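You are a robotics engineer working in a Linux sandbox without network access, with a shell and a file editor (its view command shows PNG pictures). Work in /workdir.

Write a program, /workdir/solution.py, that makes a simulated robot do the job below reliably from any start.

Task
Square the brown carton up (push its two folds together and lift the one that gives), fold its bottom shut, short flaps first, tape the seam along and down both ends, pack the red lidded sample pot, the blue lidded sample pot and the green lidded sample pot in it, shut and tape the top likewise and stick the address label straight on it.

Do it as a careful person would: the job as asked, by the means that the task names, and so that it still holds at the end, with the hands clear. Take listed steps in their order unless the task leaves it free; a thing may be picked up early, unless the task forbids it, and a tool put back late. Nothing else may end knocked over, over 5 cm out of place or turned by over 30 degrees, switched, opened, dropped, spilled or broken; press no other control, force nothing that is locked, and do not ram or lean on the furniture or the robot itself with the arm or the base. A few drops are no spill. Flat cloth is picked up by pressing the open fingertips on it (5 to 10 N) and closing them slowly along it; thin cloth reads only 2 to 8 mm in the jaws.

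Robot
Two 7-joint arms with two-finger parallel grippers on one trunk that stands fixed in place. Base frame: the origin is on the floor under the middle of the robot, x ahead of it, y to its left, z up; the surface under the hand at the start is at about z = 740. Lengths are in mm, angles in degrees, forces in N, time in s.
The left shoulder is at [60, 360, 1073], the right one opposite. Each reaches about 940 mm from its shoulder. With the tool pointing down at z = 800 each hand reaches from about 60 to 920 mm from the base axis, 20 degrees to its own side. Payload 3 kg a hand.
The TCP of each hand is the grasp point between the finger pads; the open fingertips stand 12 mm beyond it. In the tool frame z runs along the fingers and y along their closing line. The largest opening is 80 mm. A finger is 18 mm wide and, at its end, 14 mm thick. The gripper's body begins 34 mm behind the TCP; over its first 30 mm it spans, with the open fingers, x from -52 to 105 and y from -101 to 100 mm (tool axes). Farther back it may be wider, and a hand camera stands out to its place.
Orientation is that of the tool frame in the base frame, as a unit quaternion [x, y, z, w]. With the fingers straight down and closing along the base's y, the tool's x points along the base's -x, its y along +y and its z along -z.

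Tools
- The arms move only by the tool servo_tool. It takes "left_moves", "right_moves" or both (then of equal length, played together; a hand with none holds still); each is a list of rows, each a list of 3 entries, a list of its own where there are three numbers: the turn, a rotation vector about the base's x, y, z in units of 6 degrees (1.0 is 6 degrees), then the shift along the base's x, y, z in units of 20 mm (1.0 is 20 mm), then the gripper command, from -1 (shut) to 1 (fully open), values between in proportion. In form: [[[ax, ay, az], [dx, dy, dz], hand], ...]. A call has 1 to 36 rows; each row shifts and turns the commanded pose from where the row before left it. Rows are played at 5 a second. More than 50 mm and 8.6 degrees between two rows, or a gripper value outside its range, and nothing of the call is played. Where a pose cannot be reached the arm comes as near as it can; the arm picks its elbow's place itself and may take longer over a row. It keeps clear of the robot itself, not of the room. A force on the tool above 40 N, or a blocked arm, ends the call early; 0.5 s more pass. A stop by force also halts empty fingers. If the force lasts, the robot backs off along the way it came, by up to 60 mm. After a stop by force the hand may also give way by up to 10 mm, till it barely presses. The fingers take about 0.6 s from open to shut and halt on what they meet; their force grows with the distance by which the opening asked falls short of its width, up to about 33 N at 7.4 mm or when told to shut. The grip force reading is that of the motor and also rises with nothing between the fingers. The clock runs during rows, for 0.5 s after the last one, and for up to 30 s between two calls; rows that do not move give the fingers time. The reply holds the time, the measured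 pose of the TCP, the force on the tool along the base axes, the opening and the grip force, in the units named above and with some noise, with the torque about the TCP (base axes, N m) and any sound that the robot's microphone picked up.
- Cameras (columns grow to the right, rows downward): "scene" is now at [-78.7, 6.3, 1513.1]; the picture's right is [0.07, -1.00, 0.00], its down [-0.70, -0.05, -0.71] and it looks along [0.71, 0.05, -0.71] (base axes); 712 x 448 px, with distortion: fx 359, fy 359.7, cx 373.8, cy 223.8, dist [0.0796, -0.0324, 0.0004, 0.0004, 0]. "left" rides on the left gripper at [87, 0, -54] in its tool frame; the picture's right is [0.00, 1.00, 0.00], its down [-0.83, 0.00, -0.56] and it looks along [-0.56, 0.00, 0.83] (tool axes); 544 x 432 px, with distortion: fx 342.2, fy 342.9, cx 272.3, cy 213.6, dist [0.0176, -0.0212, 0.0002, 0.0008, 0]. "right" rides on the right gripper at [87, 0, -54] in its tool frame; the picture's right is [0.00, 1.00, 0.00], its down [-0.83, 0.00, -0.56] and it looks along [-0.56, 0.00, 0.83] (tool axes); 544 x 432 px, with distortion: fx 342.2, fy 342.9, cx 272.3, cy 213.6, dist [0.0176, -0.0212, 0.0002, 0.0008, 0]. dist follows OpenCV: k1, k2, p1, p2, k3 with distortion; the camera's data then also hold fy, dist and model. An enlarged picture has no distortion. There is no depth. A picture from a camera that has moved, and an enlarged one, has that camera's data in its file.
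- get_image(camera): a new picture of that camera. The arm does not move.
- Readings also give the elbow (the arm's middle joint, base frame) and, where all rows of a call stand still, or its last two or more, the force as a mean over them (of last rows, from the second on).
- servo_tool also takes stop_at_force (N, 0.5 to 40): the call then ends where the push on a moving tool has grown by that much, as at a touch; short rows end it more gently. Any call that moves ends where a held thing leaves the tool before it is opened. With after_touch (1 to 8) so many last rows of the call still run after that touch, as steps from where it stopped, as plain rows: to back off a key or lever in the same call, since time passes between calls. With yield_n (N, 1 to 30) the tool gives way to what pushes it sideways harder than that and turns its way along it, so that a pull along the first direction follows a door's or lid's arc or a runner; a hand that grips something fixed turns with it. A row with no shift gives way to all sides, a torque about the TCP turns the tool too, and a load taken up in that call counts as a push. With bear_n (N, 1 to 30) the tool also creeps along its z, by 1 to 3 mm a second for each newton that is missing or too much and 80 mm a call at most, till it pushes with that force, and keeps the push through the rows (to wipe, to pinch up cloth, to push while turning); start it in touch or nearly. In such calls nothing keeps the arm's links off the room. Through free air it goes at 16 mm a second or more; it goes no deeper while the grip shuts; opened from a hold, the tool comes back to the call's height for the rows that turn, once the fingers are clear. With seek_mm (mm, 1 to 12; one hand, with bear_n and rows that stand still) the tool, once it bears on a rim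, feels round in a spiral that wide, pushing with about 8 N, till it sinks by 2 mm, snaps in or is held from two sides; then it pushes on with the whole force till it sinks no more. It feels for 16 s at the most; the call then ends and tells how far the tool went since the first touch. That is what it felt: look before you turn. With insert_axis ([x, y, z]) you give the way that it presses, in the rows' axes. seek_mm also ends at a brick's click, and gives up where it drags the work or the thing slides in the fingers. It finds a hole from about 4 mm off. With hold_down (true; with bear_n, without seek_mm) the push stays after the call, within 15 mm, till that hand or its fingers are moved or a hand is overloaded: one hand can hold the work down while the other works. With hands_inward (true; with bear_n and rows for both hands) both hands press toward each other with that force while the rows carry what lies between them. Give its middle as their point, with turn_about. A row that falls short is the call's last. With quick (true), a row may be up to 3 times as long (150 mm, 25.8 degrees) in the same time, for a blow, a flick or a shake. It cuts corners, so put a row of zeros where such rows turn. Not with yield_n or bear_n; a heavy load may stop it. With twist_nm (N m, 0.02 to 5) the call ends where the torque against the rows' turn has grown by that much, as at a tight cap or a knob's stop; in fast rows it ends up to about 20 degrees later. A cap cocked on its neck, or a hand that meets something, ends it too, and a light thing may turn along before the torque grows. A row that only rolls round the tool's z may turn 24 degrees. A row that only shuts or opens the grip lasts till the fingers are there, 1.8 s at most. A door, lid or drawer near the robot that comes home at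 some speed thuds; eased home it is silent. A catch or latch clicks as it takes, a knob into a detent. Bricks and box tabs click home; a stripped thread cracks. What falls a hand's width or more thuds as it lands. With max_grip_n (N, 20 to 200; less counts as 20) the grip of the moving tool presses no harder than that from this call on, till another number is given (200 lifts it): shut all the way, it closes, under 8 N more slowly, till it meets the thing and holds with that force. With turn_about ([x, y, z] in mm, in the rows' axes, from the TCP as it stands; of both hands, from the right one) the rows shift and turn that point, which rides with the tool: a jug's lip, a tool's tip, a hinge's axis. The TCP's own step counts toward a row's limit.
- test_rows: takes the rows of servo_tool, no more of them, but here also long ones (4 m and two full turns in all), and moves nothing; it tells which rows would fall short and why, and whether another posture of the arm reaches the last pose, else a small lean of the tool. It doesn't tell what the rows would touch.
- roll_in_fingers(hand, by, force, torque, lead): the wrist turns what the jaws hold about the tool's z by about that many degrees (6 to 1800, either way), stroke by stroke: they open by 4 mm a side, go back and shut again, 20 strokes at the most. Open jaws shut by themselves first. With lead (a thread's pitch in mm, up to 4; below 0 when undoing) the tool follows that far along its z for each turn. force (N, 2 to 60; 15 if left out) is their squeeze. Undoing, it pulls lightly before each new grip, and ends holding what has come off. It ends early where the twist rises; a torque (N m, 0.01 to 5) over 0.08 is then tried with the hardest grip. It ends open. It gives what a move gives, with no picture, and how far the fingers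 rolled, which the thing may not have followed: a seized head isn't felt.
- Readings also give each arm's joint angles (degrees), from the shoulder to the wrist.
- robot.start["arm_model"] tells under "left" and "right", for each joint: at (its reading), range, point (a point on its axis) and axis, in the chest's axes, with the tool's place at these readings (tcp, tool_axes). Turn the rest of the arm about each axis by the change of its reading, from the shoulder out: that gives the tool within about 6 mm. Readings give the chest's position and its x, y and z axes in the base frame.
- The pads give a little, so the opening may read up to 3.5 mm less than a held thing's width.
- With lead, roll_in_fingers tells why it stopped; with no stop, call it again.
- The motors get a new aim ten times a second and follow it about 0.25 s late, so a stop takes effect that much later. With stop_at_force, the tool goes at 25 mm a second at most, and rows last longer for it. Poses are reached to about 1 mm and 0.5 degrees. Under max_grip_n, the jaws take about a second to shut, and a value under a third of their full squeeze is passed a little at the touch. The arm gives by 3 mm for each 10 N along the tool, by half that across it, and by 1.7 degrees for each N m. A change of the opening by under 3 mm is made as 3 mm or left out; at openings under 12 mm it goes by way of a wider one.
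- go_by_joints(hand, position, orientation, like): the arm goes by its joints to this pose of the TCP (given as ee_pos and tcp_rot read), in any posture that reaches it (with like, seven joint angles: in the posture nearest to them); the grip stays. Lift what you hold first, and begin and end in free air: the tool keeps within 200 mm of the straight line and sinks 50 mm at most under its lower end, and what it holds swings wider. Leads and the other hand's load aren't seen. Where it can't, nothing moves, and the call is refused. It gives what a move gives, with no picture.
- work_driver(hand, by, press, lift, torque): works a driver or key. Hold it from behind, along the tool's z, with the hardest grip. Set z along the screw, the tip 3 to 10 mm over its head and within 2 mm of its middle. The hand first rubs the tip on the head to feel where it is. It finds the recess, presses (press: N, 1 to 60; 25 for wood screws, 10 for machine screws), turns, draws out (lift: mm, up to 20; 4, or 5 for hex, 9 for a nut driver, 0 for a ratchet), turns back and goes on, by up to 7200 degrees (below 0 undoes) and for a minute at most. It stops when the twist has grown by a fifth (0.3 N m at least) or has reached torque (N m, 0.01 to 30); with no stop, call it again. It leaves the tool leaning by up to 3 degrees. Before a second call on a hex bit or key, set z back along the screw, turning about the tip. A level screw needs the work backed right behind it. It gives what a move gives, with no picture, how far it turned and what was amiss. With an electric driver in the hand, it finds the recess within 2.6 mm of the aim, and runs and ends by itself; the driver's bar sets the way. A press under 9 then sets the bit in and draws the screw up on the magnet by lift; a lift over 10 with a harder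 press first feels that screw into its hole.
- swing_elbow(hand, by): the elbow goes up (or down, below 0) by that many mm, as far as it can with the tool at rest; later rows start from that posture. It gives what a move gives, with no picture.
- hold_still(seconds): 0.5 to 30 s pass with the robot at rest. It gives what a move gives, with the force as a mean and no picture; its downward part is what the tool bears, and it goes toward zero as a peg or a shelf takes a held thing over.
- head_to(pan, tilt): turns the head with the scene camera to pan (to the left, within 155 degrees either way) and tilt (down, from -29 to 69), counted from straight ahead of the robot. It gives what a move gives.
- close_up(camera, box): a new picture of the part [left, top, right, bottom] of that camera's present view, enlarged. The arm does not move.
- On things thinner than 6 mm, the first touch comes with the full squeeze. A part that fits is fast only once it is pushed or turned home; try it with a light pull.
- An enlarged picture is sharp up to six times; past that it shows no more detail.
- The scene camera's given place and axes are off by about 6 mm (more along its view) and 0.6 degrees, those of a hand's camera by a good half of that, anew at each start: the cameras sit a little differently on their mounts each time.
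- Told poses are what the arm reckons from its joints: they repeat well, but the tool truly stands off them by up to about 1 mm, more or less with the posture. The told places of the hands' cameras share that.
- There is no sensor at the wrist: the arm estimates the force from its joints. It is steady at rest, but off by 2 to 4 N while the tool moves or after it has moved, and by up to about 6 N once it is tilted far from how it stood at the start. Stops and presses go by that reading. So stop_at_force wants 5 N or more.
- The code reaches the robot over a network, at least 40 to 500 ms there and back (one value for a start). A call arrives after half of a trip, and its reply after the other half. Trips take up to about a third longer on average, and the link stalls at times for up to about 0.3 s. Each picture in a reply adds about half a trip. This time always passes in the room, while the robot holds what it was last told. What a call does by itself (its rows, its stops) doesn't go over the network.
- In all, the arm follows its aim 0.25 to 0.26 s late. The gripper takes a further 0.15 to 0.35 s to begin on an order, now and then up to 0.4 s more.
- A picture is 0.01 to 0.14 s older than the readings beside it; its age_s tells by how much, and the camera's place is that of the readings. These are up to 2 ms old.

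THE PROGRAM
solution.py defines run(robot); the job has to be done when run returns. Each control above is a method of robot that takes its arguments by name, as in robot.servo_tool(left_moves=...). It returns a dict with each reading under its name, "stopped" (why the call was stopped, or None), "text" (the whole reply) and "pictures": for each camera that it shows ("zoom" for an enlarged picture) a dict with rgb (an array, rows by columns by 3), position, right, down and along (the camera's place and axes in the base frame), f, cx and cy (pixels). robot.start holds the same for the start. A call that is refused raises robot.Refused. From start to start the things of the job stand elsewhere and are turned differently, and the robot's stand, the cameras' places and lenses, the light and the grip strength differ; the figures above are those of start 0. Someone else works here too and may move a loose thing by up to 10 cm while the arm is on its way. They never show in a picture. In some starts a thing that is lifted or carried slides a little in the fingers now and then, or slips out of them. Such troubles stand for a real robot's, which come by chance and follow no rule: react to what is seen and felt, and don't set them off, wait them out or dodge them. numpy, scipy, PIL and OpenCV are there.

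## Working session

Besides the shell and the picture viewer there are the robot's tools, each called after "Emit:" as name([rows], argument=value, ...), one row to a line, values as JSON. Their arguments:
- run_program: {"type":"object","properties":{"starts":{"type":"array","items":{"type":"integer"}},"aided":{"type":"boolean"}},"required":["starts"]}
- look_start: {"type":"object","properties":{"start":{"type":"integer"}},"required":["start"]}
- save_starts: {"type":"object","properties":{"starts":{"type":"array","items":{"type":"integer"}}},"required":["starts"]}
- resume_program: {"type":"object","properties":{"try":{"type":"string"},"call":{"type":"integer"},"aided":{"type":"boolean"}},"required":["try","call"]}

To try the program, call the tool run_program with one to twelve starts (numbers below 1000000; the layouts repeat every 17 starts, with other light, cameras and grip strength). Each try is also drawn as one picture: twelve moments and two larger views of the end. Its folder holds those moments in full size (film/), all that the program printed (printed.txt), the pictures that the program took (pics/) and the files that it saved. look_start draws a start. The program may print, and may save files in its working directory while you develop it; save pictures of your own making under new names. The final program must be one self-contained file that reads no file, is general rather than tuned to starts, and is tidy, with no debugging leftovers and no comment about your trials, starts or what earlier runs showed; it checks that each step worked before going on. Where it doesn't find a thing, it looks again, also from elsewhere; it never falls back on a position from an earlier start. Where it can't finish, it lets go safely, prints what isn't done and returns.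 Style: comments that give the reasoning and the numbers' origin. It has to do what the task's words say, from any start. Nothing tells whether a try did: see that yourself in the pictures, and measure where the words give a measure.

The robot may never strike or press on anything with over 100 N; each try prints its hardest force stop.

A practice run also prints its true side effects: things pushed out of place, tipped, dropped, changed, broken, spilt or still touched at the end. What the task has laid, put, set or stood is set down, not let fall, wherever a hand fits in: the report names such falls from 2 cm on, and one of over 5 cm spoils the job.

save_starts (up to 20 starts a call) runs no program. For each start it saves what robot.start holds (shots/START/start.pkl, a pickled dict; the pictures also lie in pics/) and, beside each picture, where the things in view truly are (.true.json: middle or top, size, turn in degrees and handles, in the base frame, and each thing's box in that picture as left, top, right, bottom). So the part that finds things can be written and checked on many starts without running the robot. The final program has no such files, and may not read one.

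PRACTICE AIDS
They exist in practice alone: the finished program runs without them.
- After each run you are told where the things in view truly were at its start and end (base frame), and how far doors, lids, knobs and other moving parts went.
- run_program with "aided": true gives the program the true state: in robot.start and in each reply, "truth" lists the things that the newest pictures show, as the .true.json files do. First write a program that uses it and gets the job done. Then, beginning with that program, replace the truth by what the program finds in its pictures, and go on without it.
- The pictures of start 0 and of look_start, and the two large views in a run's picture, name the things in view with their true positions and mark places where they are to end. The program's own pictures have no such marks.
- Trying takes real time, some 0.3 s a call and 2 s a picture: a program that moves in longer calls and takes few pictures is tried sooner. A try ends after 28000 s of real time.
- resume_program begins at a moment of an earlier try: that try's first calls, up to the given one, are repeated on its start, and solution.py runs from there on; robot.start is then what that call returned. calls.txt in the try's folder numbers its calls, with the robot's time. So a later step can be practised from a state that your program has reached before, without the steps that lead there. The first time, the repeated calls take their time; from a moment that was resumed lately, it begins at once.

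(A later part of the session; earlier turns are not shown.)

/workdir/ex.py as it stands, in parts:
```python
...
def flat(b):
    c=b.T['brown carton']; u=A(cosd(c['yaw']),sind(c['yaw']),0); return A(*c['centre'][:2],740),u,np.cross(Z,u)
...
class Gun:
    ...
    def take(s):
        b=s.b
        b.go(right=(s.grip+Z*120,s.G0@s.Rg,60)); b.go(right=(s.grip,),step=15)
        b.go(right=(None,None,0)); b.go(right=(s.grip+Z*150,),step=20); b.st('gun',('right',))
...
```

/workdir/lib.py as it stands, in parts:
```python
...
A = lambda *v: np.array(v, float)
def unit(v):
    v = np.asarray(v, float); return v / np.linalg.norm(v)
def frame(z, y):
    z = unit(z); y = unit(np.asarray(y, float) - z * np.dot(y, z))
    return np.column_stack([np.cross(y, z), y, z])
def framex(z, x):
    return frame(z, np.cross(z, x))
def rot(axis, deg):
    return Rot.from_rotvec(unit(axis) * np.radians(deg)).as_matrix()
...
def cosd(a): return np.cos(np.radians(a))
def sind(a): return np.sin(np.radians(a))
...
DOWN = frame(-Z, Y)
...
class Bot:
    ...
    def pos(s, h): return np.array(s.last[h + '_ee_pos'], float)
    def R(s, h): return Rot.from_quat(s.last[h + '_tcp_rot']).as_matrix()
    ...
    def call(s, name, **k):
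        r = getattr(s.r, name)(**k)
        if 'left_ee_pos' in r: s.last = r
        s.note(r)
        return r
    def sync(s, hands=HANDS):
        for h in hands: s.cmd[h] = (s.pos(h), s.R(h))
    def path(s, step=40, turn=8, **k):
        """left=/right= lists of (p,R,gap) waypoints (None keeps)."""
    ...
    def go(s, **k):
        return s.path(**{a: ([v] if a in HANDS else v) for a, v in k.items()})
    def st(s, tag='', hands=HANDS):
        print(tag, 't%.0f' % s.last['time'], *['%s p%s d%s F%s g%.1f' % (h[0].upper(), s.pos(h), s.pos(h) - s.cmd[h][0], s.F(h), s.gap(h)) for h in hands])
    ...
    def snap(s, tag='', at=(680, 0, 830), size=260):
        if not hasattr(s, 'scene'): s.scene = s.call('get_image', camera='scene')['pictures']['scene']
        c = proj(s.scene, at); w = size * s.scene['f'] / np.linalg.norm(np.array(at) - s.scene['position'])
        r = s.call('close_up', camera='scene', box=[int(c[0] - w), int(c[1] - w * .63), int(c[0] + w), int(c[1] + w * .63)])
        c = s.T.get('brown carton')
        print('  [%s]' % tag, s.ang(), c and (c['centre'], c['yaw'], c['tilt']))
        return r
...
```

View /workdir/v/m.png

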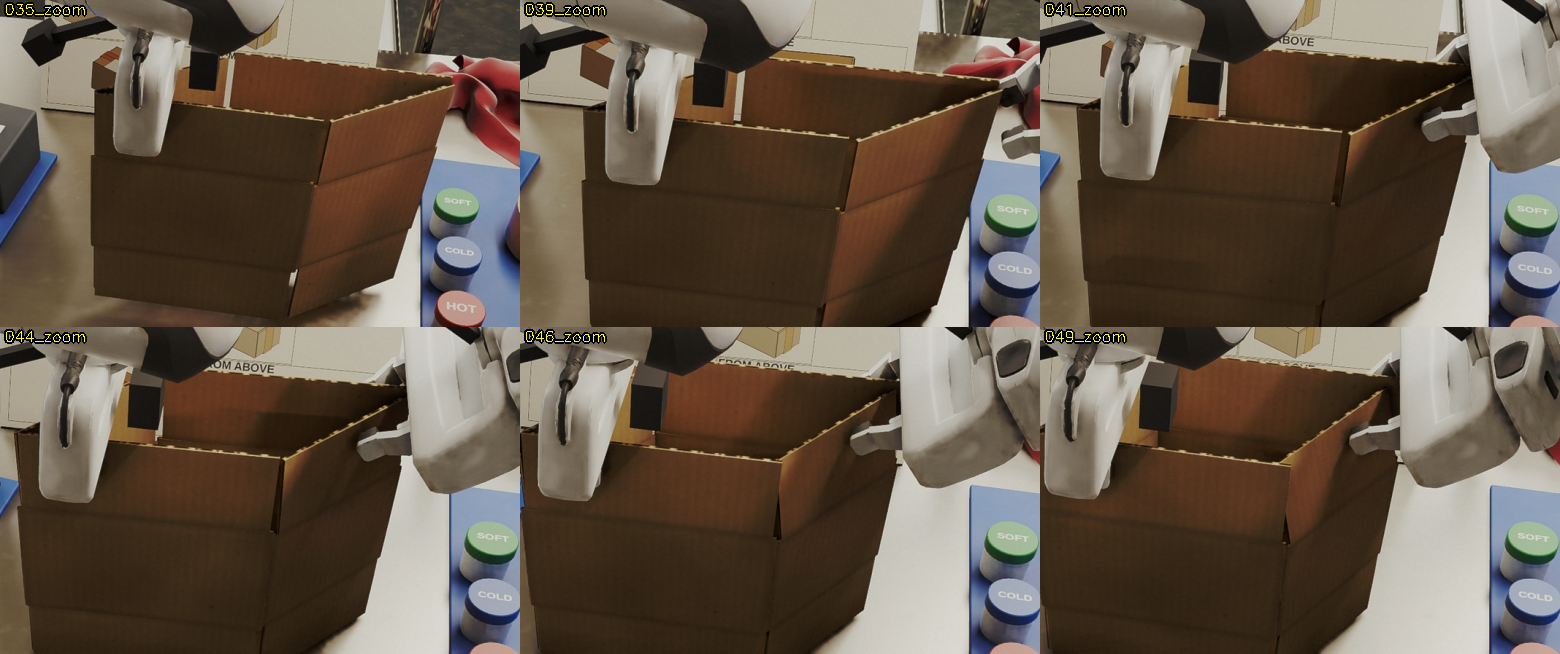

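```bash
cd /workdir; sed -n '19,32p' runs/016_start2/calls.txt | tr '\n' ';'
cat > solution.py <<'E'
exec(open('/workdir/ex.py').read())
def run(robot):
    b = Bot(robot)
    xf,y0=571,50
    S=lambda t='':(b.st(t),b.snap(t,(640,0,900),220))
    print(b.last['left_joint angles'])
    b.go(left=(b.pos('left')+Z*1,))
    R0=framex(-Z,Y); R=rot(X,55)@R0
    tip=lambda y,z,x=70,R=R: (A(xf+x,y,z)-R@A(0,0,12),R)
    b.path(right=[([600,-280,1050],framex(-Z,unit(Y-X)),50),([620,-280,1050],R0),tip(y0-215,968,30)]); S('pre')
    b.path(right=[tip(y0-107-112*cosd(t),968,112*sind(t)-42) for t in range(36,91,3)]); S('sq')
    for ph in (20,45,70,90):
        r=50
        b.go(right=tip(y0-100+r*sind(ph)-3*cosd(ph),918+r*cosd(ph)+8*sind(ph)),step=4); S('f%d'%ph)
    b.path(right=[tip(y0-100,975),tip(y0-230,990)],step=8); S('rel')
E
```

```text
19 33.3 s servo_tool;20 33.3 s get_image;21 33.4 s close_up;22 38.0 s servo_tool;23 39.5 s servo_tool;24 40.7 s servo_tool;25 42.0 s servo_tool;26 48.1 s servo_tool;27 48.2 s close_up;28 50.2 s servo_tool;29 54.5 s servo_tool;30 54.6 s close_up;31 58.2 s servo_tool;32 58.3 s close_up;
```

Emit:
resume_program(try="016_start2", call=28, aided=true)

```text
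start 2: the program ran to its end; ended at 72 s after 16 calls; force stops 1, the hardest at 44 N; side effects: wc carton front bottom is still touched; picture: runs/017_start2/film.png
truly, at the start (base frame, mm): brown carton middle [674.0, 77.0, 742.0], turned -83.0 degrees; red lidded sample pot middle [582.0, -216.0, 770.0], turned -93.0 degrees; brown carton inside top [624.0, 71.0, 813.0], turned -83.0 degrees; blue lidded sample pot middle [662.0, -220.0, 770.0], turned -93.0 degrees; green lidded sample pot middle [741.0, -224.0, 770.0], turned -93.0 degrees; address label middle [712.0, 337.0, 823.0], turned -101.0 degrees; red tape gun middle [694.0, -347.0, 777.0], turned -3.0 degrees; sample board middle [703.0, -308.0, 744.0], turned -93.0 degrees; brown carton left bottom flap middle [583.0, 97.0, 748.0], turned to 0.0 degrees (shut 90.0, open 0.0); label feeder middle [745.0, 331.0, 785.0], turned -101.0 degrees; brown carton left wall middle [670.0, 107.0, 748.0], turned to 2.0 degrees (shut 90.0, open 0.0); brown carton front bottom flap middle [583.0, 66.0, 742.0], turned to 0.0 degrees (shut 90.0, open 0.0); brown carton right bottom flap middle [607.0, -102.0, 744.0], turned to -0.0 degrees (shut 90.0, open 0.0); brown carton back bottom flap middle [600.0, -73.0, 751.0], turned to 0.0 degrees (shut 90.0, open 0.0); label board middle [729.0, 334.0, 744.0], turned -101.0 degrees; brown carton right wall middle [694.0, -92.0, 744.0], turned to 2.0 degrees (shut 90.0, open 0.0)
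truly, at the end (base frame, mm): brown carton middle [574.0, 53.0, 866.0], turned -89.0 degrees; red lidded sample pot middle [582.0, -216.0, 770.0], turned -93.0 degrees; brown carton inside top [645.0, 54.0, 916.0], turned -89.0 degrees; blue lidded sample pot middle [662.0, -220.0, 770.0], turned -93.0 degrees; green lidded sample pot middle [741.0, -224.0, 770.0], turned -93.0 degrees; address label middle [712.0, 337.0, 823.0], turned -101.0 degrees; brown carton front bottom flap middle [574.0, 53.0, 958.0], turned to 0.0 degrees (shut 90.0, open 0.0); brown carton left bottom flap middle [642.0, 134.0, 954.0], turned to 0.0 degrees (shut 90.0, open 0.0); brown carton left wall middle [642.0, 134.0, 866.0], turned to 72.3 degrees (shut 90.0, open 0.0); brown carton right bottom flap middle [647.0, -55.0, 951.0], turned to 24.5 degrees (shut 90.0, open 0.0); brown carton back bottom flap middle [715.0, 12.0, 958.0], turned to -5.4 degrees (shut 90.0, open 0.0); brown carton right wall middle [643.0, -69.0, 866.0], turned to 72.3 degrees (shut 90.0, open 0.0); brown carton back wall middle [711.0, 12.0, 866.0], turned to 107.7 degrees (shut 90.0, open 0.0); brown carton front top flap middle [574.0, 53.0, 775.0], turned to 0.5 degrees (shut 90.0, open 0.0); brown carton left top flap middle [642.0, 134.0, 779.0], turned to 0.0 degrees (shut 90.0, open 0.0); brown carton right top flap middle [643.0, -69.0, 779.0], turned to -0.0 degrees (shut 90.0, open 0.0)
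truly, parts that move: brown carton left bottom flap turns from 90 (shut) to 0 (open) degrees: 0 at the start, 0 to 0 on the way, 0 at the end; brown carton left wall turns from 90 (shut) to 0 (open) degrees: 2 at the start, 2 to 90.5 on the way, 72.3 at the end; brown carton front bottom flap turns from 90 (shut) to 0 (open) degrees: 0 at the start, -2.1 to 0.5 on the way, 0 at the end; brown carton right bottom flap turns from 90 (shut) to 0 (open) degrees: -0 at the start, -0 to 48.2 on the way, 24.5 at the end; brown carton back bottom flap turns from 90 (shut) to 0 (open) degrees: 0 at the start, -5.4 to 0 on the way, -5.4 at the end; brown carton right wall turns from 90 (shut) to 0 (open) degrees: 2 at the start, 2 to 90.5 on the way, 72.3 at the end; brown carton left top flap turns from 90 (shut) to 0 (open) degrees: 0 at the start, 0 to 0 on the way, 0 at the end; brown carton back wall turns from 90 (shut) to 0 (open) degrees: 143.7 at the start, 89.5 to 145.5 on the way, 107.7 at the end
[-107.2, -15.7, 132.6, 119.3, 15.8, 50.4, -74.0]
pre t55 L p[571.3  94.8 975.4] d[ 0.1 -0.2 -1.2] F[-2.4  3.2  5.2] g3.2 R p[ 600.7 -175.4  974.8] d[-0.3 -0.6 -0.1] F[-2.2  2.6 -2.5] g49.9
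  [pre] bbf=-0 btf=0.9 bw=143.5 fbf=0.4 ftf=0.2 lbf=0 ltf=0 lw=36.5 rbf=-0 rtf=-0 rw=36.5 ([572.0, 50.0, 867.0], -90.0, 89)
sq t60 L p[570.9  95.  974.6] d[-0.3  0.  -2. ] F[-2.3  2.1  3.8] g3.2 R p[640.8 -67.8 975.2] d[-0.2 -1.   0.3] F[-1.2 -1.1 -2.1] g49.9
  [sq] bbf=-0.3 btf=1.1 bw=94 fbf=0.1 ftf=0.4 lbf=0 ltf=0 lw=86 rbf=7.9 rtf=-0 rw=86 ([571.0, 49.0, 866.0], -90.0, 90)
f20 t62 L p[571.2  95.9 974.5] d[ 0.   0.9 -2.1] F[-2.7  4.5  3.8] g3.2 R p[640.8 -47.5 974.7] d[-0.2 -2.   0.1] F[-0.1 -3.4 -2.2] g49.9
  [f20] bbf=-0.3 btf=1.1 bw=90 fbf=0.2 ftf=0.4 lbf=0 ltf=0 lw=90 rbf=19.6 rtf=-0 rw=90 ([572.0, 50.0, 866.0], -89.0, 90)
f45 t64 L p[571.4  96.3 974.5] d[ 0.2  1.3 -2.1] F[-2.8  5.1  3.9] g3.2 R p[640.7 -29.2 966.4] d[-0.3 -2.6  0.5] F[ 0.3 -4.1 -1.3] g49.9
  [f45] bbf=-0.3 btf=1.1 bw=89.5 fbf=0.1 ftf=0.3 lbf=0 ltf=0 lw=90.5 rbf=39.1 rtf=-0 rw=90.5 ([572.0, 51.0, 866.0], -89.0, 90)
f70 t65 L p[571.9  98.3 974.5] d[ 0.7  3.3 -2.1] F[1.1 9.9 2. ] g3.2 R p[642.7 -22.3 961.8] d[ 1.7 -8.4 12.3] F[ -4.3 -16.1  22. ] g49.9
  [f70] bbf=-0.4 btf=1.3 bw=90.1 fbf=0.4 ftf=-0.2 lbf=0 ltf=0 lw=89.9 rbf=48.2 rtf=-0 rw=89.9 ([573.0, 53.0, 866.0], -89.0, 90)
   STOP in row 4 (right hand): the force on the tool passed its limit at 44
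f90 t67 L p[572.9  99.3 974.6] d[ 1.7  4.3 -2. ] F[-1.1  4.3  0.6] g3.2 R p[644.  -22.  962.3] d[0. 0. 0.] F[ 0.2 -1.  -0.6] g49.9
  [f90] bbf=-0.4 btf=1.3 bw=90 fbf=0.3 ftf=-0.1 lbf=0 ltf=0 lw=90 rbf=46.6 rtf=-0 rw=90 ([574.0, 53.0, 866.0], -89.0, 90)
rel t72 L p[573.1  98.5 974.6] d[ 1.9  3.5 -2. ] F[-0.9  2.5 -0.9] g3.2 R p[ 640.9 -188.7  996.2] d[-0.1  1.1 -0.7] F[-2.2  3.4 -1. ] g49.9
  [rel] bbf=-5.4 btf=0.9 bw=107.7 fbf=0 ftf=0.5 lbf=0 ltf=0 lw=72.3 rbf=24.5 rtf=-0 rw=72.3 ([574.0, 53.0, 866.0], -89.0, 90)
```

```bash
cd /workdir; cat > solution.py <<'E'
exec(open('/workdir/ex.py').read())
def run(robot):
    b = Bot(robot)
    xf,y0=573,53
    S=lambda t='':(b.st(t),b.snap(t,(640,0,900),220))
    tip=lambda y,z,x=60: (A(xf+x,y0-100+y,918+z+12.5),DOWN,80)
    b.path(right=[([620,-280,1050],framex(-Z,Y)),([620,-260,1050],framex(-Z,unit(Y-X))),tip(-110,60),tip(-70,40)])
    b.path(right=[tip(42*sind(p)-54,42*cosd(p)+2) for p in range(10,91,8)]); S('90')
    b.go(right=tip(-20,70),step=10); S('rel')
    b.path(right=[tip(-14,10),tip(-14,-22)],step=5); S('130')
    b.go(right=tip(-20,60),step=10); S('rel')
    b.path(right=[tip(-14,10),tip(-14,-22),tip(-24,-41)],step=5); S('160')
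    b.path(right=[tip(-14,-22),tip(-20,60)],step=10); S('rel')
    b.path(right=[tip(-14,10),tip(-14,-22),tip(-24,-41),tip(-33,-41)],step=5); S('175')
    b.path(right=[tip(-14,-22),tip(-20,60)],step=10); S('rel')
E
```

```text
(no output)
```

Emit:
resume_program(try="017_start2", call=44, aided=true)

```text
start 2: the program ran to its end; ended at 107 s after 18 calls; force stops 1, the hardest at 44 N; side effects: wc carton front bottom is still touched; picture: runs/018_start2/film.png
truly, at the start (base frame, mm): brown carton middle [674.0, 77.0, 742.0], turned -83.0 degrees; red lidded sample pot middle [582.0, -216.0, 770.0], turned -93.0 degrees; brown carton inside top [624.0, 71.0, 813.0], turned -83.0 degrees; blue lidded sample pot middle [662.0, -220.0, 770.0], turned -93.0 degrees; green lidded sample pot middle [741.0, -224.0, 770.0], turned -93.0 degrees; address label middle [712.0, 337.0, 823.0], turned -101.0 degrees; red tape gun middle [694.0, -347.0, 777.0], turned -3.0 degrees; sample board middle [703.0, -308.0, 744.0], turned -93.0 degrees; brown carton left bottom flap middle [583.0, 97.0, 748.0], turned to 0.0 degrees (shut 90.0, open 0.0); label feeder middle [745.0, 331.0, 785.0], turned -101.0 degrees; brown carton left wall middle [670.0, 107.0, 748.0], turned to 2.0 degrees (shut 90.0, open 0.0); brown carton front bottom flap middle [583.0, 66.0, 742.0], turned to 0.0 degrees (shut 90.0, open 0.0); brown carton right bottom flap middle [607.0, -102.0, 744.0], turned to -0.0 degrees (shut 90.0, open 0.0); brown carton back bottom flap middle [600.0, -73.0, 751.0], turned to 0.0 degrees (shut 90.0, open 0.0); label board middle [729.0, 334.0, 744.0], turned -101.0 degrees; brown carton right wall middle [694.0, -92.0,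 744.0], turned to 2.0 degrees (shut 90.0, open 0.0)
truly, at the end (base frame, mm): brown carton middle [574.0, 53.0, 866.0], turned -89.0 degrees; red lidded sample pot middle [582.0, -216.0, 770.0], turned -93.0 degrees; brown carton inside top [645.0, 54.0, 916.0], turned -89.0 degrees; blue lidded sample pot middle [662.0, -220.0, 770.0], turned -93.0 degrees; green lidded sample pot middle [741.0, -224.0, 770.0], turned -93.0 degrees; address label middle [712.0, 337.0, 823.0], turned -101.0 degrees; brown carton front bottom flap middle [574.0, 53.0, 958.0], turned to -0.0 degrees (shut 90.0, open 0.0); brown carton left bottom flap middle [645.0, 150.0, 954.0], turned to 0.0 degrees (shut 90.0, open 0.0); brown carton right bottom flap middle [647.0, -34.0, 889.0], turned to 146.3 degrees (shut 90.0, open 0.0); brown carton right wall middle [646.0, -54.0, 866.0], turned to 85.0 degrees (shut 90.0, open 0.0); brown carton left wall middle [645.0, 150.0, 866.0], turned to 85.0 degrees (shut 90.0, open 0.0); brown carton back bottom flap middle [718.0, 42.0, 958.0], turned to -1.3 degrees (shut 90.0, open 0.0); brown carton back wall middle [717.0, 42.0, 866.0], turned to 95.0 degrees (shut 90.0, open 0.0); brown carton front top flap middle [574.0, 53.0, 775.0], turned to 0.7 degrees (shut 90.0, open 0.0); brown carton right top flap middle [646.0, -54.0, 779.0], turned to -0.0 degrees (shut 90.0, open 0.0); brown carton left top flap middle [645.0, 150.0, 779.0], turned to 0.0 degrees (shut 90.0, open 0.0)
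truly, parts that move: brown carton left bottom flap turns from 90 (shut) to 0 (open) degrees: 0 at the start, 0 to 0 on the way, 0 at the end; brown carton left wall turns from 90 (shut) to 0 (open) degrees: 2 at the start, 2 to 90.5 on the way, 85 at the end; brown carton front bottom flap turns from 90 (shut) to 0 (open) degrees: 0 at the start, -0.7 to 0.5 on the way, -0 at the end; brown carton right bottom flap turns from 90 (shut) to 0 (open) degrees: -0 at the start, -0 to 146.4 on the way, 146.3 at the end; brown carton back bottom flap turns from 90 (shut) to 0 (open) degrees: 0 at the start, -5.7 to 0 on the way, -1.3 at the end; brown carton right wall turns from 90 (shut) to 0 (open) degrees: 2 at the start, 2 to 90.5 on the way, 85 at the end; brown carton left top flap turns from 90 (shut) to 0 (open) degrees: 0 at the start, 0 to 0 on the way, 0 at the end; brown carton front top flap turns from 90 (shut) to 0 (open) degrees: 0.2 at the start, -0.2 to 0.8 on the way, 0.7 at the end
90 t80 L p[573.4  98.6 974.5] d[0.4 0.2 0. ] F[1.2 1.3 1.7] g3.2 R p[633.3 -57.6 938.2] d[0.3 1.4 5.7] F[-2.8  1.4 10. ] g80.0
  [90] bbf=-2.6 btf=1.1 bw=93.1 fbf=-0.4 ftf=0.2 lbf=0 lw=86.9 rbf=80.5 rtf=-0 rw=86.9 ([575.0, 53.0, 866.0], -89.0, 90)
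rel t83 L p[573.   98.4 974.5] d[0. 0. 0.] F[-1.3  1.6  0.8] g3.2 R p[ 632.8  -66.9 1000.8] d[-0.2  0.1  0.3] F[-0.9  0.  -1.3] g79.7
  [rel] bbf=-1.9 bw=94.2 fbf=-0 ftf=0.6 lbf=0 ltf=0 lw=85.8 rbf=58.8 rtf=-0 rw=85.8 ([574.0, 53.0, 866.0], -89.0, 90)
130 t87 L p[573.2  97.3 974.4] d[ 0.2 -1.1 -0.1] F[ 1.5 -1.6 -0.6] g3.2 R p[633.3 -59.1 914. ] d[0.3 1.9 5.5] F[-2.2  1.3  9. ] g80.0
  [130] bbf=-1.4 btf=0.8 bw=93.1 fbf=-0.7 ftf=0.3 lbf=0 lw=86.9 rbf=116.9 rtf=-0 rw=86.9 ([574.0, 52.0, 866.0], -90.0, 90)
rel t90 L p[573.2  98.7 974.6] d[0.2 0.3 0.1] F[-0.6  0.7 -0.2] g3.2 R p[632.9 -67.1 990.9] d[-0.1 -0.1  0.4] F[ 0.  0. -2.] g79.7
  [rel] bbf=-1.4 bw=92.9 fbf=-0.1 ftf=0.4 lbf=0 ltf=0 lw=87.1 rbf=108.7 rtf=-0 rw=87.1 ([574.0, 53.0, 866.0], -90.0, 90)
160 t95 L p[573.1  98.2 974.8] d[ 0.1 -0.2  0.3] F[ 0.2 -0.6 -0.4] g3.2 R p[633.5 -68.4 896.1] d[0.5 2.6 6.6] F[-0.8  6.   9. ] g80.0
  [160] bbf=-1.3 btf=0.2 bw=94.8 fbf=-0.1 ftf=0.7 lbf=0 lw=85.2 rbf=145.1 rtf=-0 rw=85.2 ([574.0, 53.0, 867.0], -90.0, 90)
rel t98 L p[573.1  98.8 974.7] d[0.1 0.4 0.2] F[-0.8  1.1 -0.7] g3.2 R p[633.1 -67.6 990.6] d[ 0.1 -0.6  0.1] F[-0.5  0.6 -1.6] g79.7
  [rel] bbf=-1.3 bw=94.8 fbf=0 ftf=0.7 lbf=0 ltf=0 lw=85.2 rbf=144.9 rtf=-0 rw=85.2 ([574.0, 53.0, 866.0], -90.0, 90)
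175 t104 L p[572.8  95.  974.6] d[-0.2 -3.4  0.1] F[ 1.6 -7.7 -1.5] g3.2 R p[632.5 -73.2 895.7] d[-0.5  6.8  6.2] F[-4.1 13.5  9.2] g80.0
  [175] bbf=-1.3 btf=0.4 bw=95.1 fbf=-0.3 ftf=0.8 lbf=0 lw=84.9 rbf=146.4 rtf=-0 rw=84.9 ([573.0, 49.0, 866.0], -90.0, 90)
rel t107 L p[573.3  98.6 974.5] d[0.3 0.2 0. ] F[-1.3  1.3  1.9] g3.2 R p[633.  -68.4 990.9] d[ 0.  -1.4  0.4] F[ 0.3  0.2 -3.2] g79.7
  [rel] bbf=-1.3 bw=95 fbf=-0 ftf=0.7 lbf=0 ltf=0 lw=85 rbf=146.3 rtf=-0 rw=85 ([574.0, 53.0, 866.0], -89.0, 90)
```

```bash
cd /workdir; grep -c . runs/018_start2/calls.txt; sed -n '44,62p' runs/018_start2/calls.txt | tr '\n' ';'
cat > solution.py <<'E'
exec(open('/workdir/ex.py').read())
def run(robot):
    b = Bot(robot)
    xf,y0=574,53
    S=lambda t='':(b.st(t),b.snap(t,(640,0,900),220))
    rt=lambda y,z,x=60: (A(xf+x,y0-100+y,918+z+12.5),DOWN,80)
    lt=lambda y,z,x=70: (A(xf+x,y0+97-y,918+z+12.5),DOWN,80)
    b.path(right=[rt(-14,10),rt(-14,-3)],step=8); S('hold')
    b.go(left=(None,None,30)); b.go(left=(b.pos('left')+Z*60,)); b.go(left=(b.pos('left')+Y*100,))
    r=b.call('go_by_joints',hand='left',position=[600,260,1060],orientation=[0,1,0,0],like=[10,0,0,120,0,59,10]); b.sync(['left']); print(r['left_joint angles']); S('free')
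    b.path(left=[lt(-110,60),lt(-70,40)])
    b.path(left=[lt(42*sind(p)-54,42*cosd(p)+2) for p in range(10,91,8)]+[lt(-14,-3)]); S('90')
    b.go(left=lt(-20,70),step=10); S('rel')
    b.path(left=[lt(-14,10),lt(-14,-20)],step=5); S('120')
    b.go(left=lt(-20,60),step=10); S('rel')
    b.path(left=[lt(-14,10),lt(-14,-22),lt(-22,-38)],step=5); S('145')
    b.path(left=[lt(-14,-22),lt(-20,60)],step=10); S('rel')
    b.go(right=rt(-20,60),step=10); S('rel')
E
```

```text
62
44 72.0 s close_up;45 77.0 s servo_tool;46 80.2 s servo_tool;47 80.3 s get_image;48 80.4 s close_up;49 82.7 s servo_tool;50 82.8 s close_up;51 87.4 s servo_tool;52 87.4 s close_up;53 89.8 s servo_tool;54 89.9 s close_up;55 95.1 s servo_tool;56 95.2 s close_up;57 98.2 s servo_tool;58 98.2 s close_up;59 103.8 s servo_tool;60 103.9 s close_up;61 106.9 s servo_tool;62 106.9 s close_up;
```

Emit:
resume_program(try="018_start2", call=49, aided=true)

```text
start 2: the program ran to its end; ended at 117 s after 23 calls; force stops 0; side effects: none; picture: runs/019_start2/film.png
truly, at the start (base frame, mm): brown carton middle [674.0, 77.0, 742.0], turned -83.0 degrees; red lidded sample pot middle [582.0, -216.0, 770.0], turned -93.0 degrees; brown carton inside top [624.0, 71.0, 813.0], turned -83.0 degrees; blue lidded sample pot middle [662.0, -220.0, 770.0], turned -93.0 degrees; green lidded sample pot middle [741.0, -224.0, 770.0], turned -93.0 degrees; address label middle [712.0, 337.0, 823.0], turned -101.0 degrees; red tape gun middle [694.0, -347.0, 777.0], turned -3.0 degrees; sample board middle [703.0, -308.0, 744.0], turned -93.0 degrees; brown carton left bottom flap middle [583.0, 97.0, 748.0], turned to 0.0 degrees (shut 90.0, open 0.0); label feeder middle [745.0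, 331.0, 785.0], turned -101.0 degrees; brown carton left wall middle [670.0, 107.0, 748.0], turned to 2.0 degrees (shut 90.0, open 0.0); brown carton front bottom flap middle [583.0, 66.0, 742.0], turned to 0.0 degrees (shut 90.0, open 0.0); brown carton right bottom flap middle [607.0, -102.0, 744.0], turned to -0.0 degrees (shut 90.0, open 0.0); brown carton back bottom flap middle [600.0, -73.0, 751.0], turned to 0.0 degrees (shut 90.0, open 0.0); label board middle [729.0, 334.0, 744.0], turned -101.0 degrees; brown carton right wall middle [694.0, -92.0, 744.0], turned to 2.0 degrees (shut 90.0, open 0.0)
truly, at the end (base frame, mm): brown carton middle [578.0, 49.0, 866.0], turned -92.0 degrees; red lidded sample pot middle [582.0, -216.0, 770.0], turned -93.0 degrees; brown carton inside top [650.0, 47.0, 916.0], turned -92.0 degrees; blue lidded sample pot middle [662.0, -220.0, 770.0], turned -93.0 degrees; green lidded sample pot middle [741.0, -224.0, 770.0], turned -93.0 degrees; address label middle [712.0, 337.0, 823.0], turned -101.0 degrees; brown carton right bottom flap middle [649.0, -23.0, 920.0], turned to 86.9 degrees (shut 90.0, open 0.0); brown carton left bottom flap middle [651.0, 110.0, 921.0], turned to 85.0 degrees (shut 90.0, open 0.0); brown carton right wall middle [646.0, -58.0, 866.0], turned to 87.2 degrees (shut 90.0, open 0.0); brown carton left wall middle [654.0, 145.0, 866.0], turned to 87.2 degrees (shut 90.0, open 0.0); brown carton front bottom flap middle [578.0, 49.0, 958.0], turned to -0.9 degrees (shut 90.0, open 0.0); brown carton back bottom flap middle [722.0, 38.0, 958.0], turned to -1.3 degrees (shut 90.0, open 0.0); brown carton back wall middle [721.0, 38.0, 866.0], turned to 92.8 degrees (shut 90.0, open 0.0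); brown carton right top flap middle [646.0, -58.0, 779.0], turned to -0.0 degrees (shut 90.0, open 0.0); brown carton left top flap middle [654.0, 145.0, 779.0], turned to 0.0 degrees (shut 90.0, open 0.0); brown carton front top flap middle [578.0, 49.0, 775.0], turned to 0.2 degrees (shut 90.0, open 0.0)
truly, parts that move: brown carton left bottom flap turns from 90 (shut) to 0 (open) degrees: 0 at the start, 0 to 163 on the way, 85 at the end; brown carton left wall turns from 90 (shut) to 0 (open) degrees: 2 at the start, 2 to 87.2 on the way, 87.2 at the end; brown carton front bottom flap turns from 90 (shut) to 0 (open) degrees: 0 at the start, -0.9 to 0 on the way, -0.9 at the end; brown carton right bottom flap turns from 90 (shut) to 0 (open) degrees: -0 at the start, -0 to 93.1 on the way, 86.9 at the end; brown carton back bottom flap turns from 90 (shut) to 0 (open) degrees: 0 at the start, -7.9 to 0 on the way, -1.3 at the end; brown carton right wall turns from 90 (shut) to 0 (open) degrees: 2 at the start, 2 to 87.2 on the way, 87.2 at the end; brown carton back wall turns from 90 (shut) to 0 (open) degrees: 107.7 at the start, 92.8 to 108.6 on the way, 92.8 at the end; brown carton front top flap turns from 90 (shut) to 0 (open) degrees: 0.5 at the start, -0.2 to 0.6 on the way, 0.2 at the end
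hold t85 L p[573.8  97.7 974.4] d[ 0.8 -0.7 -0.1] F[ 2.7 -1.1 -1.4] g3.2 R p[634.7 -57.7 939.6] d[ 0.7  3.3 12.1] F[-3.4  0.8 21. ] g80.0
  [hold] bbf=-7.9 btf=0.8 bw=94 fbf=-0.8 ftf=0 lbf=0 lw=86 rbf=77.7 rtf=-0 rw=86 ([575.0, 52.0, 866.0], -90.0, 90)
[-154.5, -0.8, 164.8, 119.3, 0.5, 59.7, 10.2]
free t93 L p[ 599.9  260.  1059.8] d[0. 0. 0.] F[-0.4  0.5 -0.4] g30.1 R p[634.1 -60.5 931.1] d[0.1 0.5 3.6] F[-0.5 -0.1  5.8] g80.0
  [free] bbf=-1.3 btf=0.9 bw=92.8 fbf=-0.9 ftf=0.1 lbf=0 lw=87.2 rbf=90.8 rtf=-0 rw=87.2 ([577.0, 49.0, 866.0], -91.0, 90)
90 t98 L p[644.3 160.8 932.3] d[ 0.3 -3.2  4.8] F[-2.6 -4.   6.7] g80.0 R p[633.7 -60.8 929.8] d[-0.3  0.2  2.3] F[-0.3  0.8  3.9] g80.0
  [90] bbf=-1.3 bw=92.8 fbf=-0.9 ftf=0.1 lbf=88.5 ltf=0 lw=87.2 rbf=92.7 rtf=-0 rw=87.2 ([578.0, 48.0, 866.0], -92.0, 90)
rel t100 L p[ 643.6  171.2 1001.2] d[-0.4  1.2  0.7] F[-0.6  2.1 -0.5] g79.4 R p[633.8 -61.  929.7] d[-0.2  0.   2.2] F[-0.5  0.9  4.7] g80.0
  [rel] bbf=-1.3 btf=0.9 bw=92.8 fbf=-0.9 ftf=0.1 lbf=43.7 lw=87.2 rbf=92.8 rtf=-0 rw=87.2 ([578.0, 47.0, 866.0], -92.0, 90)
120 t105 L p[644.8 162.8 914.3] d[ 0.8 -1.2  3.8] F[-1.1  0.4  6.5] g79.7 R p[633.8 -60.9 929.7] d[-0.2  0.1  2.2] F[-0.2  0.4  4.1] g80.0
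  [120] bbf=-1.3 bw=92.8 fbf=-0.9 ftf=-0.2 lbf=130.8 ltf=0 lw=87.2 rbf=92.9 rtf=-0 rw=87.2 ([579.0, 48.0, 866.0], -92.0, 90)
rel t107 L p[643.7 170.6 991.6] d[-0.3  0.6  1.1] F[-0.8  1.6 -1.3] g79.4 R p[633.7 -60.5 929.6] d[-0.3  0.5  2.1] F[-0.9  0.5  3.7] g80.0
  [rel] bbf=-1.3 btf=0.9 bw=92.8 fbf=-0.9 ftf=0.2 lbf=67 lw=87.2 rbf=93 rtf=-0 rw=87.2 ([578.0, 49.0, 866.0], -92.0, 90)
145 t112 L p[644.4 171.9 894.6] d[ 0.4 -0.1  2.1] F[-1.1 -1.2  2.1] g80.0 R p[633.6 -60.7 929.7] d[-0.4  0.3  2.2] F[-1.2  0.6  3.8] g80.0
  [145] bbf=-1.3 bw=92.8 fbf=-0.9 ftf=0.2 lbf=163 ltf=0 lw=87.2 rbf=93 rtf=-0 rw=87.2 ([578.0, 49.0, 866.0], -92.0, 90)
rel t115 L p[644.  170.8 990.9] d[0.  0.8 0.4] F[-1.7  2.4 -0.7] g79.4 R p[633.7 -60.6 929.6] d[-0.3  0.4  2.1] F[-1.2  0.4  3.7] g80.0
  [rel] bbf=-1.3 btf=0.9 bw=92.8 fbf=-0.9 ftf=0.2 lbf=93.9 lw=87.2 rbf=93.1 rtf=-0 rw=87.2 ([578.0, 50.0, 866.0], -92.0, 90)
rel t117 L p[644.  170.9 990.6] d[0.  0.9 0.1] F[-1.9  2.7 -0.5] g79.4 R p[633.8 -67.3 991.4] d[-0.2 -0.3  0.9] F[-0.7  0.4 -1. ] g79.7
  [rel] bbf=-1.3 bw=92.8 fbf=-0.9 ftf=0.2 lbf=85 ltf=0 lw=87.2 rbf=86.9 rtf=-0 rw=87.2 ([578.0, 49.0, 866.0], -92.0, 90)
```

```bash
cd /workdir; cat >> ex.py <<'E'
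def box(b):
    c=b.T['brown carton']; u=A(cosd(c['yaw']),sind(c['yaw']),0); a=np.cross(Z,u)
    if a[0]<0: a=-a
    f=A(*b.T['front bottom flap']['pivot']); k=A(*b.T['back bottom flap']['pivot'])
    return (f+k)/2,np.column_stack([a,np.cross(Z,a),Z])
def longflaps(b,O,B):
    RL=B@rot(X,-30)@framex(-Z,Y); RR=B@rot(X,30)@framex(-Z,-Y)
    def P(al,off=0,up=0):
        x=72-52*sind(al)+14+1.75*cosd(al)+off; z=52*cosd(al)+1.75*sind(al)+4.5+up
        return dict(left=(O+B@A(-x,28,z)-RL@A(0,0,12.5),RL,0),right=(O+B@A(x,-28,z)-RR@A(0,0,12.5),RR,0))
    p=P(0,20,70); b.go(left=(p['left'][0]+Y*80,)+p['left'][1:],right=(p['right'][0]-Y*80,)+p['right'][1:]); b.go(**p); b.go(**P(0,15),step=15); b.st('pre')
    for a0,a1 in ((0,30),(30,60),(60,90)):
        W=[P(al) for al in np.arange(a0,a1+1,5)]
        b.path(left=[w['left'] for w in W],right=[w['right'] for w in W]); b.st('a%d'%a1); b.snap('',(640,40,900),220)
    W=[P(al) for al in (70,50,35)]+[P(35,0,50)]
    b.path(left=[w['left'] for w in W],right=[w['right'] for w in W]); b.snap('rel',(640,40,900),220)
E
cat > solution.py <<'E'
exec(open('/workdir/ex.py').read())
def run(robot):
    b = Bot(robot); b.snap()
    S=lambda t='':(b.st(t),b.snap(t,(640,40,900),220))
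    O,B=box(b); print(O)
    b.go(left=(b.pos('left')+A(0,30,70),),right=(b.pos('right')+A(0,-30,70),))
    longflaps(b,O,B)
    b.go(right=([600,-300,1050],DOWN))
    O,B=box(b); print(O)
    RL=B@rot(X,-30)@framex(-Z,Y)
    H=lambda z,g:(O+B@A(0,70,z+6)-RL@A(0,0,12.5),RL,g)
    b.go(left=H(90,60)); b.go(left=H(20,60),step=8); b.go(left=H(-7,50),step=4); S('hold'); print(b.last['left_joint angles'])
    g=Gun(b); g.take(); print('GRIP',g.grip,g.G0[:,0])
E
```

```text
(no output)
```

Emit:
resume_program(try="019_start2", call=71, aided=true)

```text
start 2: the program crashed; ended at 138 s after 19 calls; force stops 4, the hardest at 46 N; side effects: wc carton front bottom is still touched; picture: runs/020_start2/film.png
truly, at the start (base frame, mm): brown carton middle [674.0, 77.0, 742.0], turned -83.0 degrees; red lidded sample pot middle [582.0, -216.0, 770.0], turned -93.0 degrees; brown carton inside top [624.0, 71.0, 813.0], turned -83.0 degrees; blue lidded sample pot middle [662.0, -220.0, 770.0], turned -93.0 degrees; green lidded sample pot middle [741.0, -224.0, 770.0], turned -93.0 degrees; address label middle [712.0, 337.0, 823.0], turned -101.0 degrees; red tape gun middle [694.0, -347.0, 777.0], turned -3.0 degrees; sample board middle [703.0, -308.0, 744.0], turned -93.0 degrees; brown carton left bottom flap middle [583.0, 97.0, 748.0], turned to 0.0 degrees (shut 90.0, open 0.0); label feeder middle [745.0, 331.0, 785.0], turned -101.0 degrees; brown carton left wall middle [670.0, 107.0, 748.0], turned to 2.0 degrees (shut 90.0, open 0.0); brown carton front bottom flap middle [583.0, 66.0, 742.0], turned to 0.0 degrees (shut 90.0, open 0.0); brown carton right bottom flap middle [607.0, -102.0, 744.0], turned to -0.0 degrees (shut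 90.0, open 0.0); brown carton back bottom flap middle [600.0, -73.0, 751.0], turned to 0.0 degrees (shut 90.0, open 0.0); label board middle [729.0, 334.0, 744.0], turned -101.0 degrees; brown carton right wall middle [694.0, -92.0, 744.0], turned to 2.0 degrees (shut 90.0, open 0.0)
truly, at the end (base frame, mm): brown carton middle [681.0, 47.0, 867.0], turned -164.0 degrees; red lidded sample pot middle [582.0, -216.0, 770.0], turned -93.0 degrees; brown carton inside top [701.0, -22.0, 917.0], turned -164.0 degrees; blue lidded sample pot middle [662.0, -220.0, 770.0], turned -93.0 degrees; green lidded sample pot middle [741.0, -224.0, 770.0], turned -93.0 degrees; brown carton front bottom flap middle [683.0, 44.0, 958.0], turned to 6.2 degrees (shut 90.0, open 0.0); brown carton left bottom flap middle [762.0, -3.0, 922.0], turned to 84.6 degrees (shut 90.0, open 0.0); brown carton right bottom flap middle [629.0, -44.0, 940.0], turned to 54.8 degrees (shut 90.0, open 0.0); brown carton left wall middle [797.0, 5.0, 867.0], turned to 87.6 degrees (shut 90.0, open 0.0); brown carton back bottom flap middle [716.0, -91.0, 959.0], turned to 1.4 degrees (shut 90.0, open 0.0); brown carton back wall middle [716.0, -93.0, 867.0], turned to 92.4 degrees (shut 90.0, open 0.0); brown carton right wall middle [601.0, -51.0, 867.0], turned to 87.6 degrees (shut 90.0, open 0.0); brown carton front top flap middle [681.0, 47.0, 775.0], turned to -0.0 degrees (shut 90.0, open 0.0); brown carton left top flap middle [796.0, 5.0, 779.0], turned to 0.0 degrees (shut 90.0, open 0.0); brown carton back top flap middle [715.0, -92.0, 776.0], turned to 1.0 degrees (shut 90.0, open 0.0); brown carton right top flap middle [600.0, -51.0, 780.0], turned to -0.0 degrees (shut 90.0,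 open 0.0)
truly, parts that move: brown carton left bottom flap turns from 90 (shut) to 0 (open) degrees: 0 at the start, 0 to 163 on the way, 84.6 at the end; brown carton left wall turns from 90 (shut) to 0 (open) degrees: 2 at the start, 2 to 89.7 on the way, 87.6 at the end; brown carton front bottom flap turns from 90 (shut) to 0 (open) degrees: 0 at the start, -0.9 to 18.2 on the way, 6.2 at the end; brown carton right bottom flap turns from 90 (shut) to 0 (open) degrees: -0 at the start, -0 to 93.1 on the way, 54.8 at the end; brown carton back bottom flap turns from 90 (shut) to 0 (open) degrees: 0 at the start, -7.9 to 13.5 on the way, 1.4 at the end; brown carton right wall turns from 90 (shut) to 0 (open) degrees: 2 at the start, 2 to 89.7 on the way, 87.6 at the end; brown carton back wall turns from 90 (shut) to 0 (open) degrees: 94.2 at the start, 90.3 to 94.2 on the way, 92.4 at the end; brown carton front top flap turns from 90 (shut) to 0 (open) degrees: 0.6 at the start, -1.8 to 1.9 on the way, -0 at the end
  [] bbf=-1.3 bw=92.8 fbf=-0.9 ftf=0.2 lbf=85 ltf=0 lw=87.2 rbf=86.9 rtf=-0 rw=87.2 ([578.0, 49.0, 866.0], -92.0, 90)
[649.5  43.5 922. ]
pre t124 L p[548.5  81.4 989.5] d[0.5 0.1 0.2] F[-1.5  1.2  1. ] g0.0 R p[750.9   5.2 988.3] d[-0.1 -0.5 -1. ] F[-0.2  1.3 -1.1] g0.0
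a30 t126 L p[585.8  79.9 987.7] d[-3.4  0.   4.5] F[-19.    5.5  13.1] g0.0 R p[716.5   0.9 987.6] d[ 6.7 -6.2  4.4] F[16.7 -1.9  3.4] g0.0
  [] bbf=13.5 btf=0.7 bw=90.3 fbf=15.8 ftf=-0.6 lbf=85 ltf=0 lw=89.7 rbf=77.7 rw=89.7 ([579.0, 53.0, 866.0], -99.0, 90)
   STOP in row 5 (left hand): the force on the tool passed its limit at 46 
a60 t128 L p[589.6  81.3 987.6] d[0. 0. 0.] F[-12.6   7.1   4.4] g8.3 R p[719.8  -9.1 988.1] d[0. 0. 0.] F[ 8.8 -4.6 -1.9] g0.0
  [] bbf=13 btf=1.4 bw=90.4 fbf=15.8 ftf=-1.6 lbf=84.9 lw=89.6 rbf=77.8 rtf=-0 rw=89.6 ([587.0, 57.0, 866.0], -105.0, 90)
   STOP in row 3 (left hand): the force on the tool passed its limit at 46 
a90 t129 L p[593.4  82.2 986.3] d[0. 0. 0.] F[-11.    6.9  -0.4] g0.0 R p[717.9  -9.  988.3] d[0. 0. 0.] F[ 5.4 -4.2 -2.8] g0.0
  [] bbf=12.8 btf=1.1 bw=90.6 fbf=18.2 ftf=-1.6 lbf=84.9 ltf=0 lw=89.4 rbf=78.6 rw=89.4 ([586.0, 58.0, 867.0], -105.0, 90)
   STOP in row 2 (left hand): the force on the tool passed its limit at 46 
  [rel] bbf=12.6 btf=-1 bw=90.6 fbf=18.1 ftf=1.9 lbf=84.9 ltf=0 lw=89.4 rbf=78.5 rw=89.4 ([589.0, 60.0, 866.0], -108.0, 90)
[645.5   2.5 922. ]
   STOP in row 5 (left hand): the force on the tool passed its limit at 46 
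hold t138 L p[709.3  49.5 967.7] d[0. 0. 0.] F[-3.6  0.3  4.7] g50.2 R p[ 596.9 -296.4 1048.3] d[-3.1  3.6 -1.7] F[-0.5  0.6 -1.8] g0.0
  [hold] bbf=1.4 btf=1 bw=92.4 fbf=6.2 ftf=-0 lbf=84.6 ltf=0 lw=87.6 rbf=54.8 rw=87.6 ([682.0, 47.0, 867.0], -164.0, 90)
[-133.2, -54.4, 131.7, 65.5, 59.6, 93.3, -138.9]
Traceback (most recent call last):
  File "solution.py", line 13, in run
    g=Gun(b); g.take(); print('GRIP',g.grip,g.G0[:,0])
  File "<string>", line 26, in __init__
KeyError: 'red tape gun'
```

```bash
cd /workdir; cat >> ex.py <<'E'
def backfold(b,th0,top=170):
    C,u,a=flat(b); P0=C-100*u
    sh=lambda th: np.interp(th,[th0,85,120,top],[0,70,70,100])
    RL=framex(-Z,-u)
    def Lp(th,off=0):
        ph=np.interp(th,[40,85],[0,25]); R=rot(a,-ph)@RL; h=.5+18*sind(ph)
        return (P0+u*(sh(th)+h/np.tan(np.radians(max(th,40)))-3.5*sind(th)-off)+Z*h-R@A(-9,0,12.5),R,70)
    def Rp(th,press,s,off=0):
        tau=np.degrees(np.arcsin((3.5+25*sind(th)+3.5*cosd(th))/80)); R=rot(a,tau)@frame(-Z,-u)
        E=A(200+140*cosd(th)+3.5*sind(th),3.5+140*sind(th)-3.5*cosd(th))
        Q=E-25*A(cosd(th),sind(th))
        Q[0]=max(Q[0],E[0]-(E[1]-Q[1])*np.tan(np.radians(tau)))
        return (P0+u*(Q[0]+s+off)+Z*(Q[1]-press)-R@A(0,-40,12.5),R,80)
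    l,r=Lp(th0,12),Rp(th0,-3,0,12)
    b.go(left=(l[0]+Z*170,)+l[1:],right=(r[0]+Z*100,)+r[1:]); b.go(left=l,right=r,step=15); b.st('in')
    pr=lambda th: np.interp(th,[65,82,120,150],[-2,4,4,0])
    ts=np.arange(th0,86,3.)
    b.path(left=[Lp(t) for t in ts],right=[Rp(t,pr(t),sh(t)) for t in ts]); b.st('85'); b.snap()
    b.path(left=[(b.cmd['left'][0]-u*25+Z*10,),(b.cmd['left'][0]-u*50+Z*260,)],step=20); b.st('off'); b.snap()
    for t0,t1 in ((85,110),(110,140),(140,top)):
        b.path(right=[Rp(t,pr(t),sh(t)) for t in np.linspace(t0,t1,10)]); b.st(str(t1),('right',)); b.snap()
    b.path(right=[Rp(t,-1,np.interp(t,[90,top],[30,100])) for t in np.linspace(top,85,24)]); b.snap('back')
    b.go(right=(b.cmd['right'][0]+u*15+Z*30,),step=8); b.go(right=(b.cmd['right'][0]+Z*80-Y*100,)); b.snap('rel')
E
cat > solution.py <<'E'
exec(open('/workdir/ex.py').read())
def run(robot):
    b = Bot(robot); b.snap()
    backfold(b,36)
E
cat > rp <<'E'
#!/bin/bash
cat $(ls -d /workdir/runs/* | tail -1)/printed.txt
E
chmod +x rp
```

```text
(no output)
```

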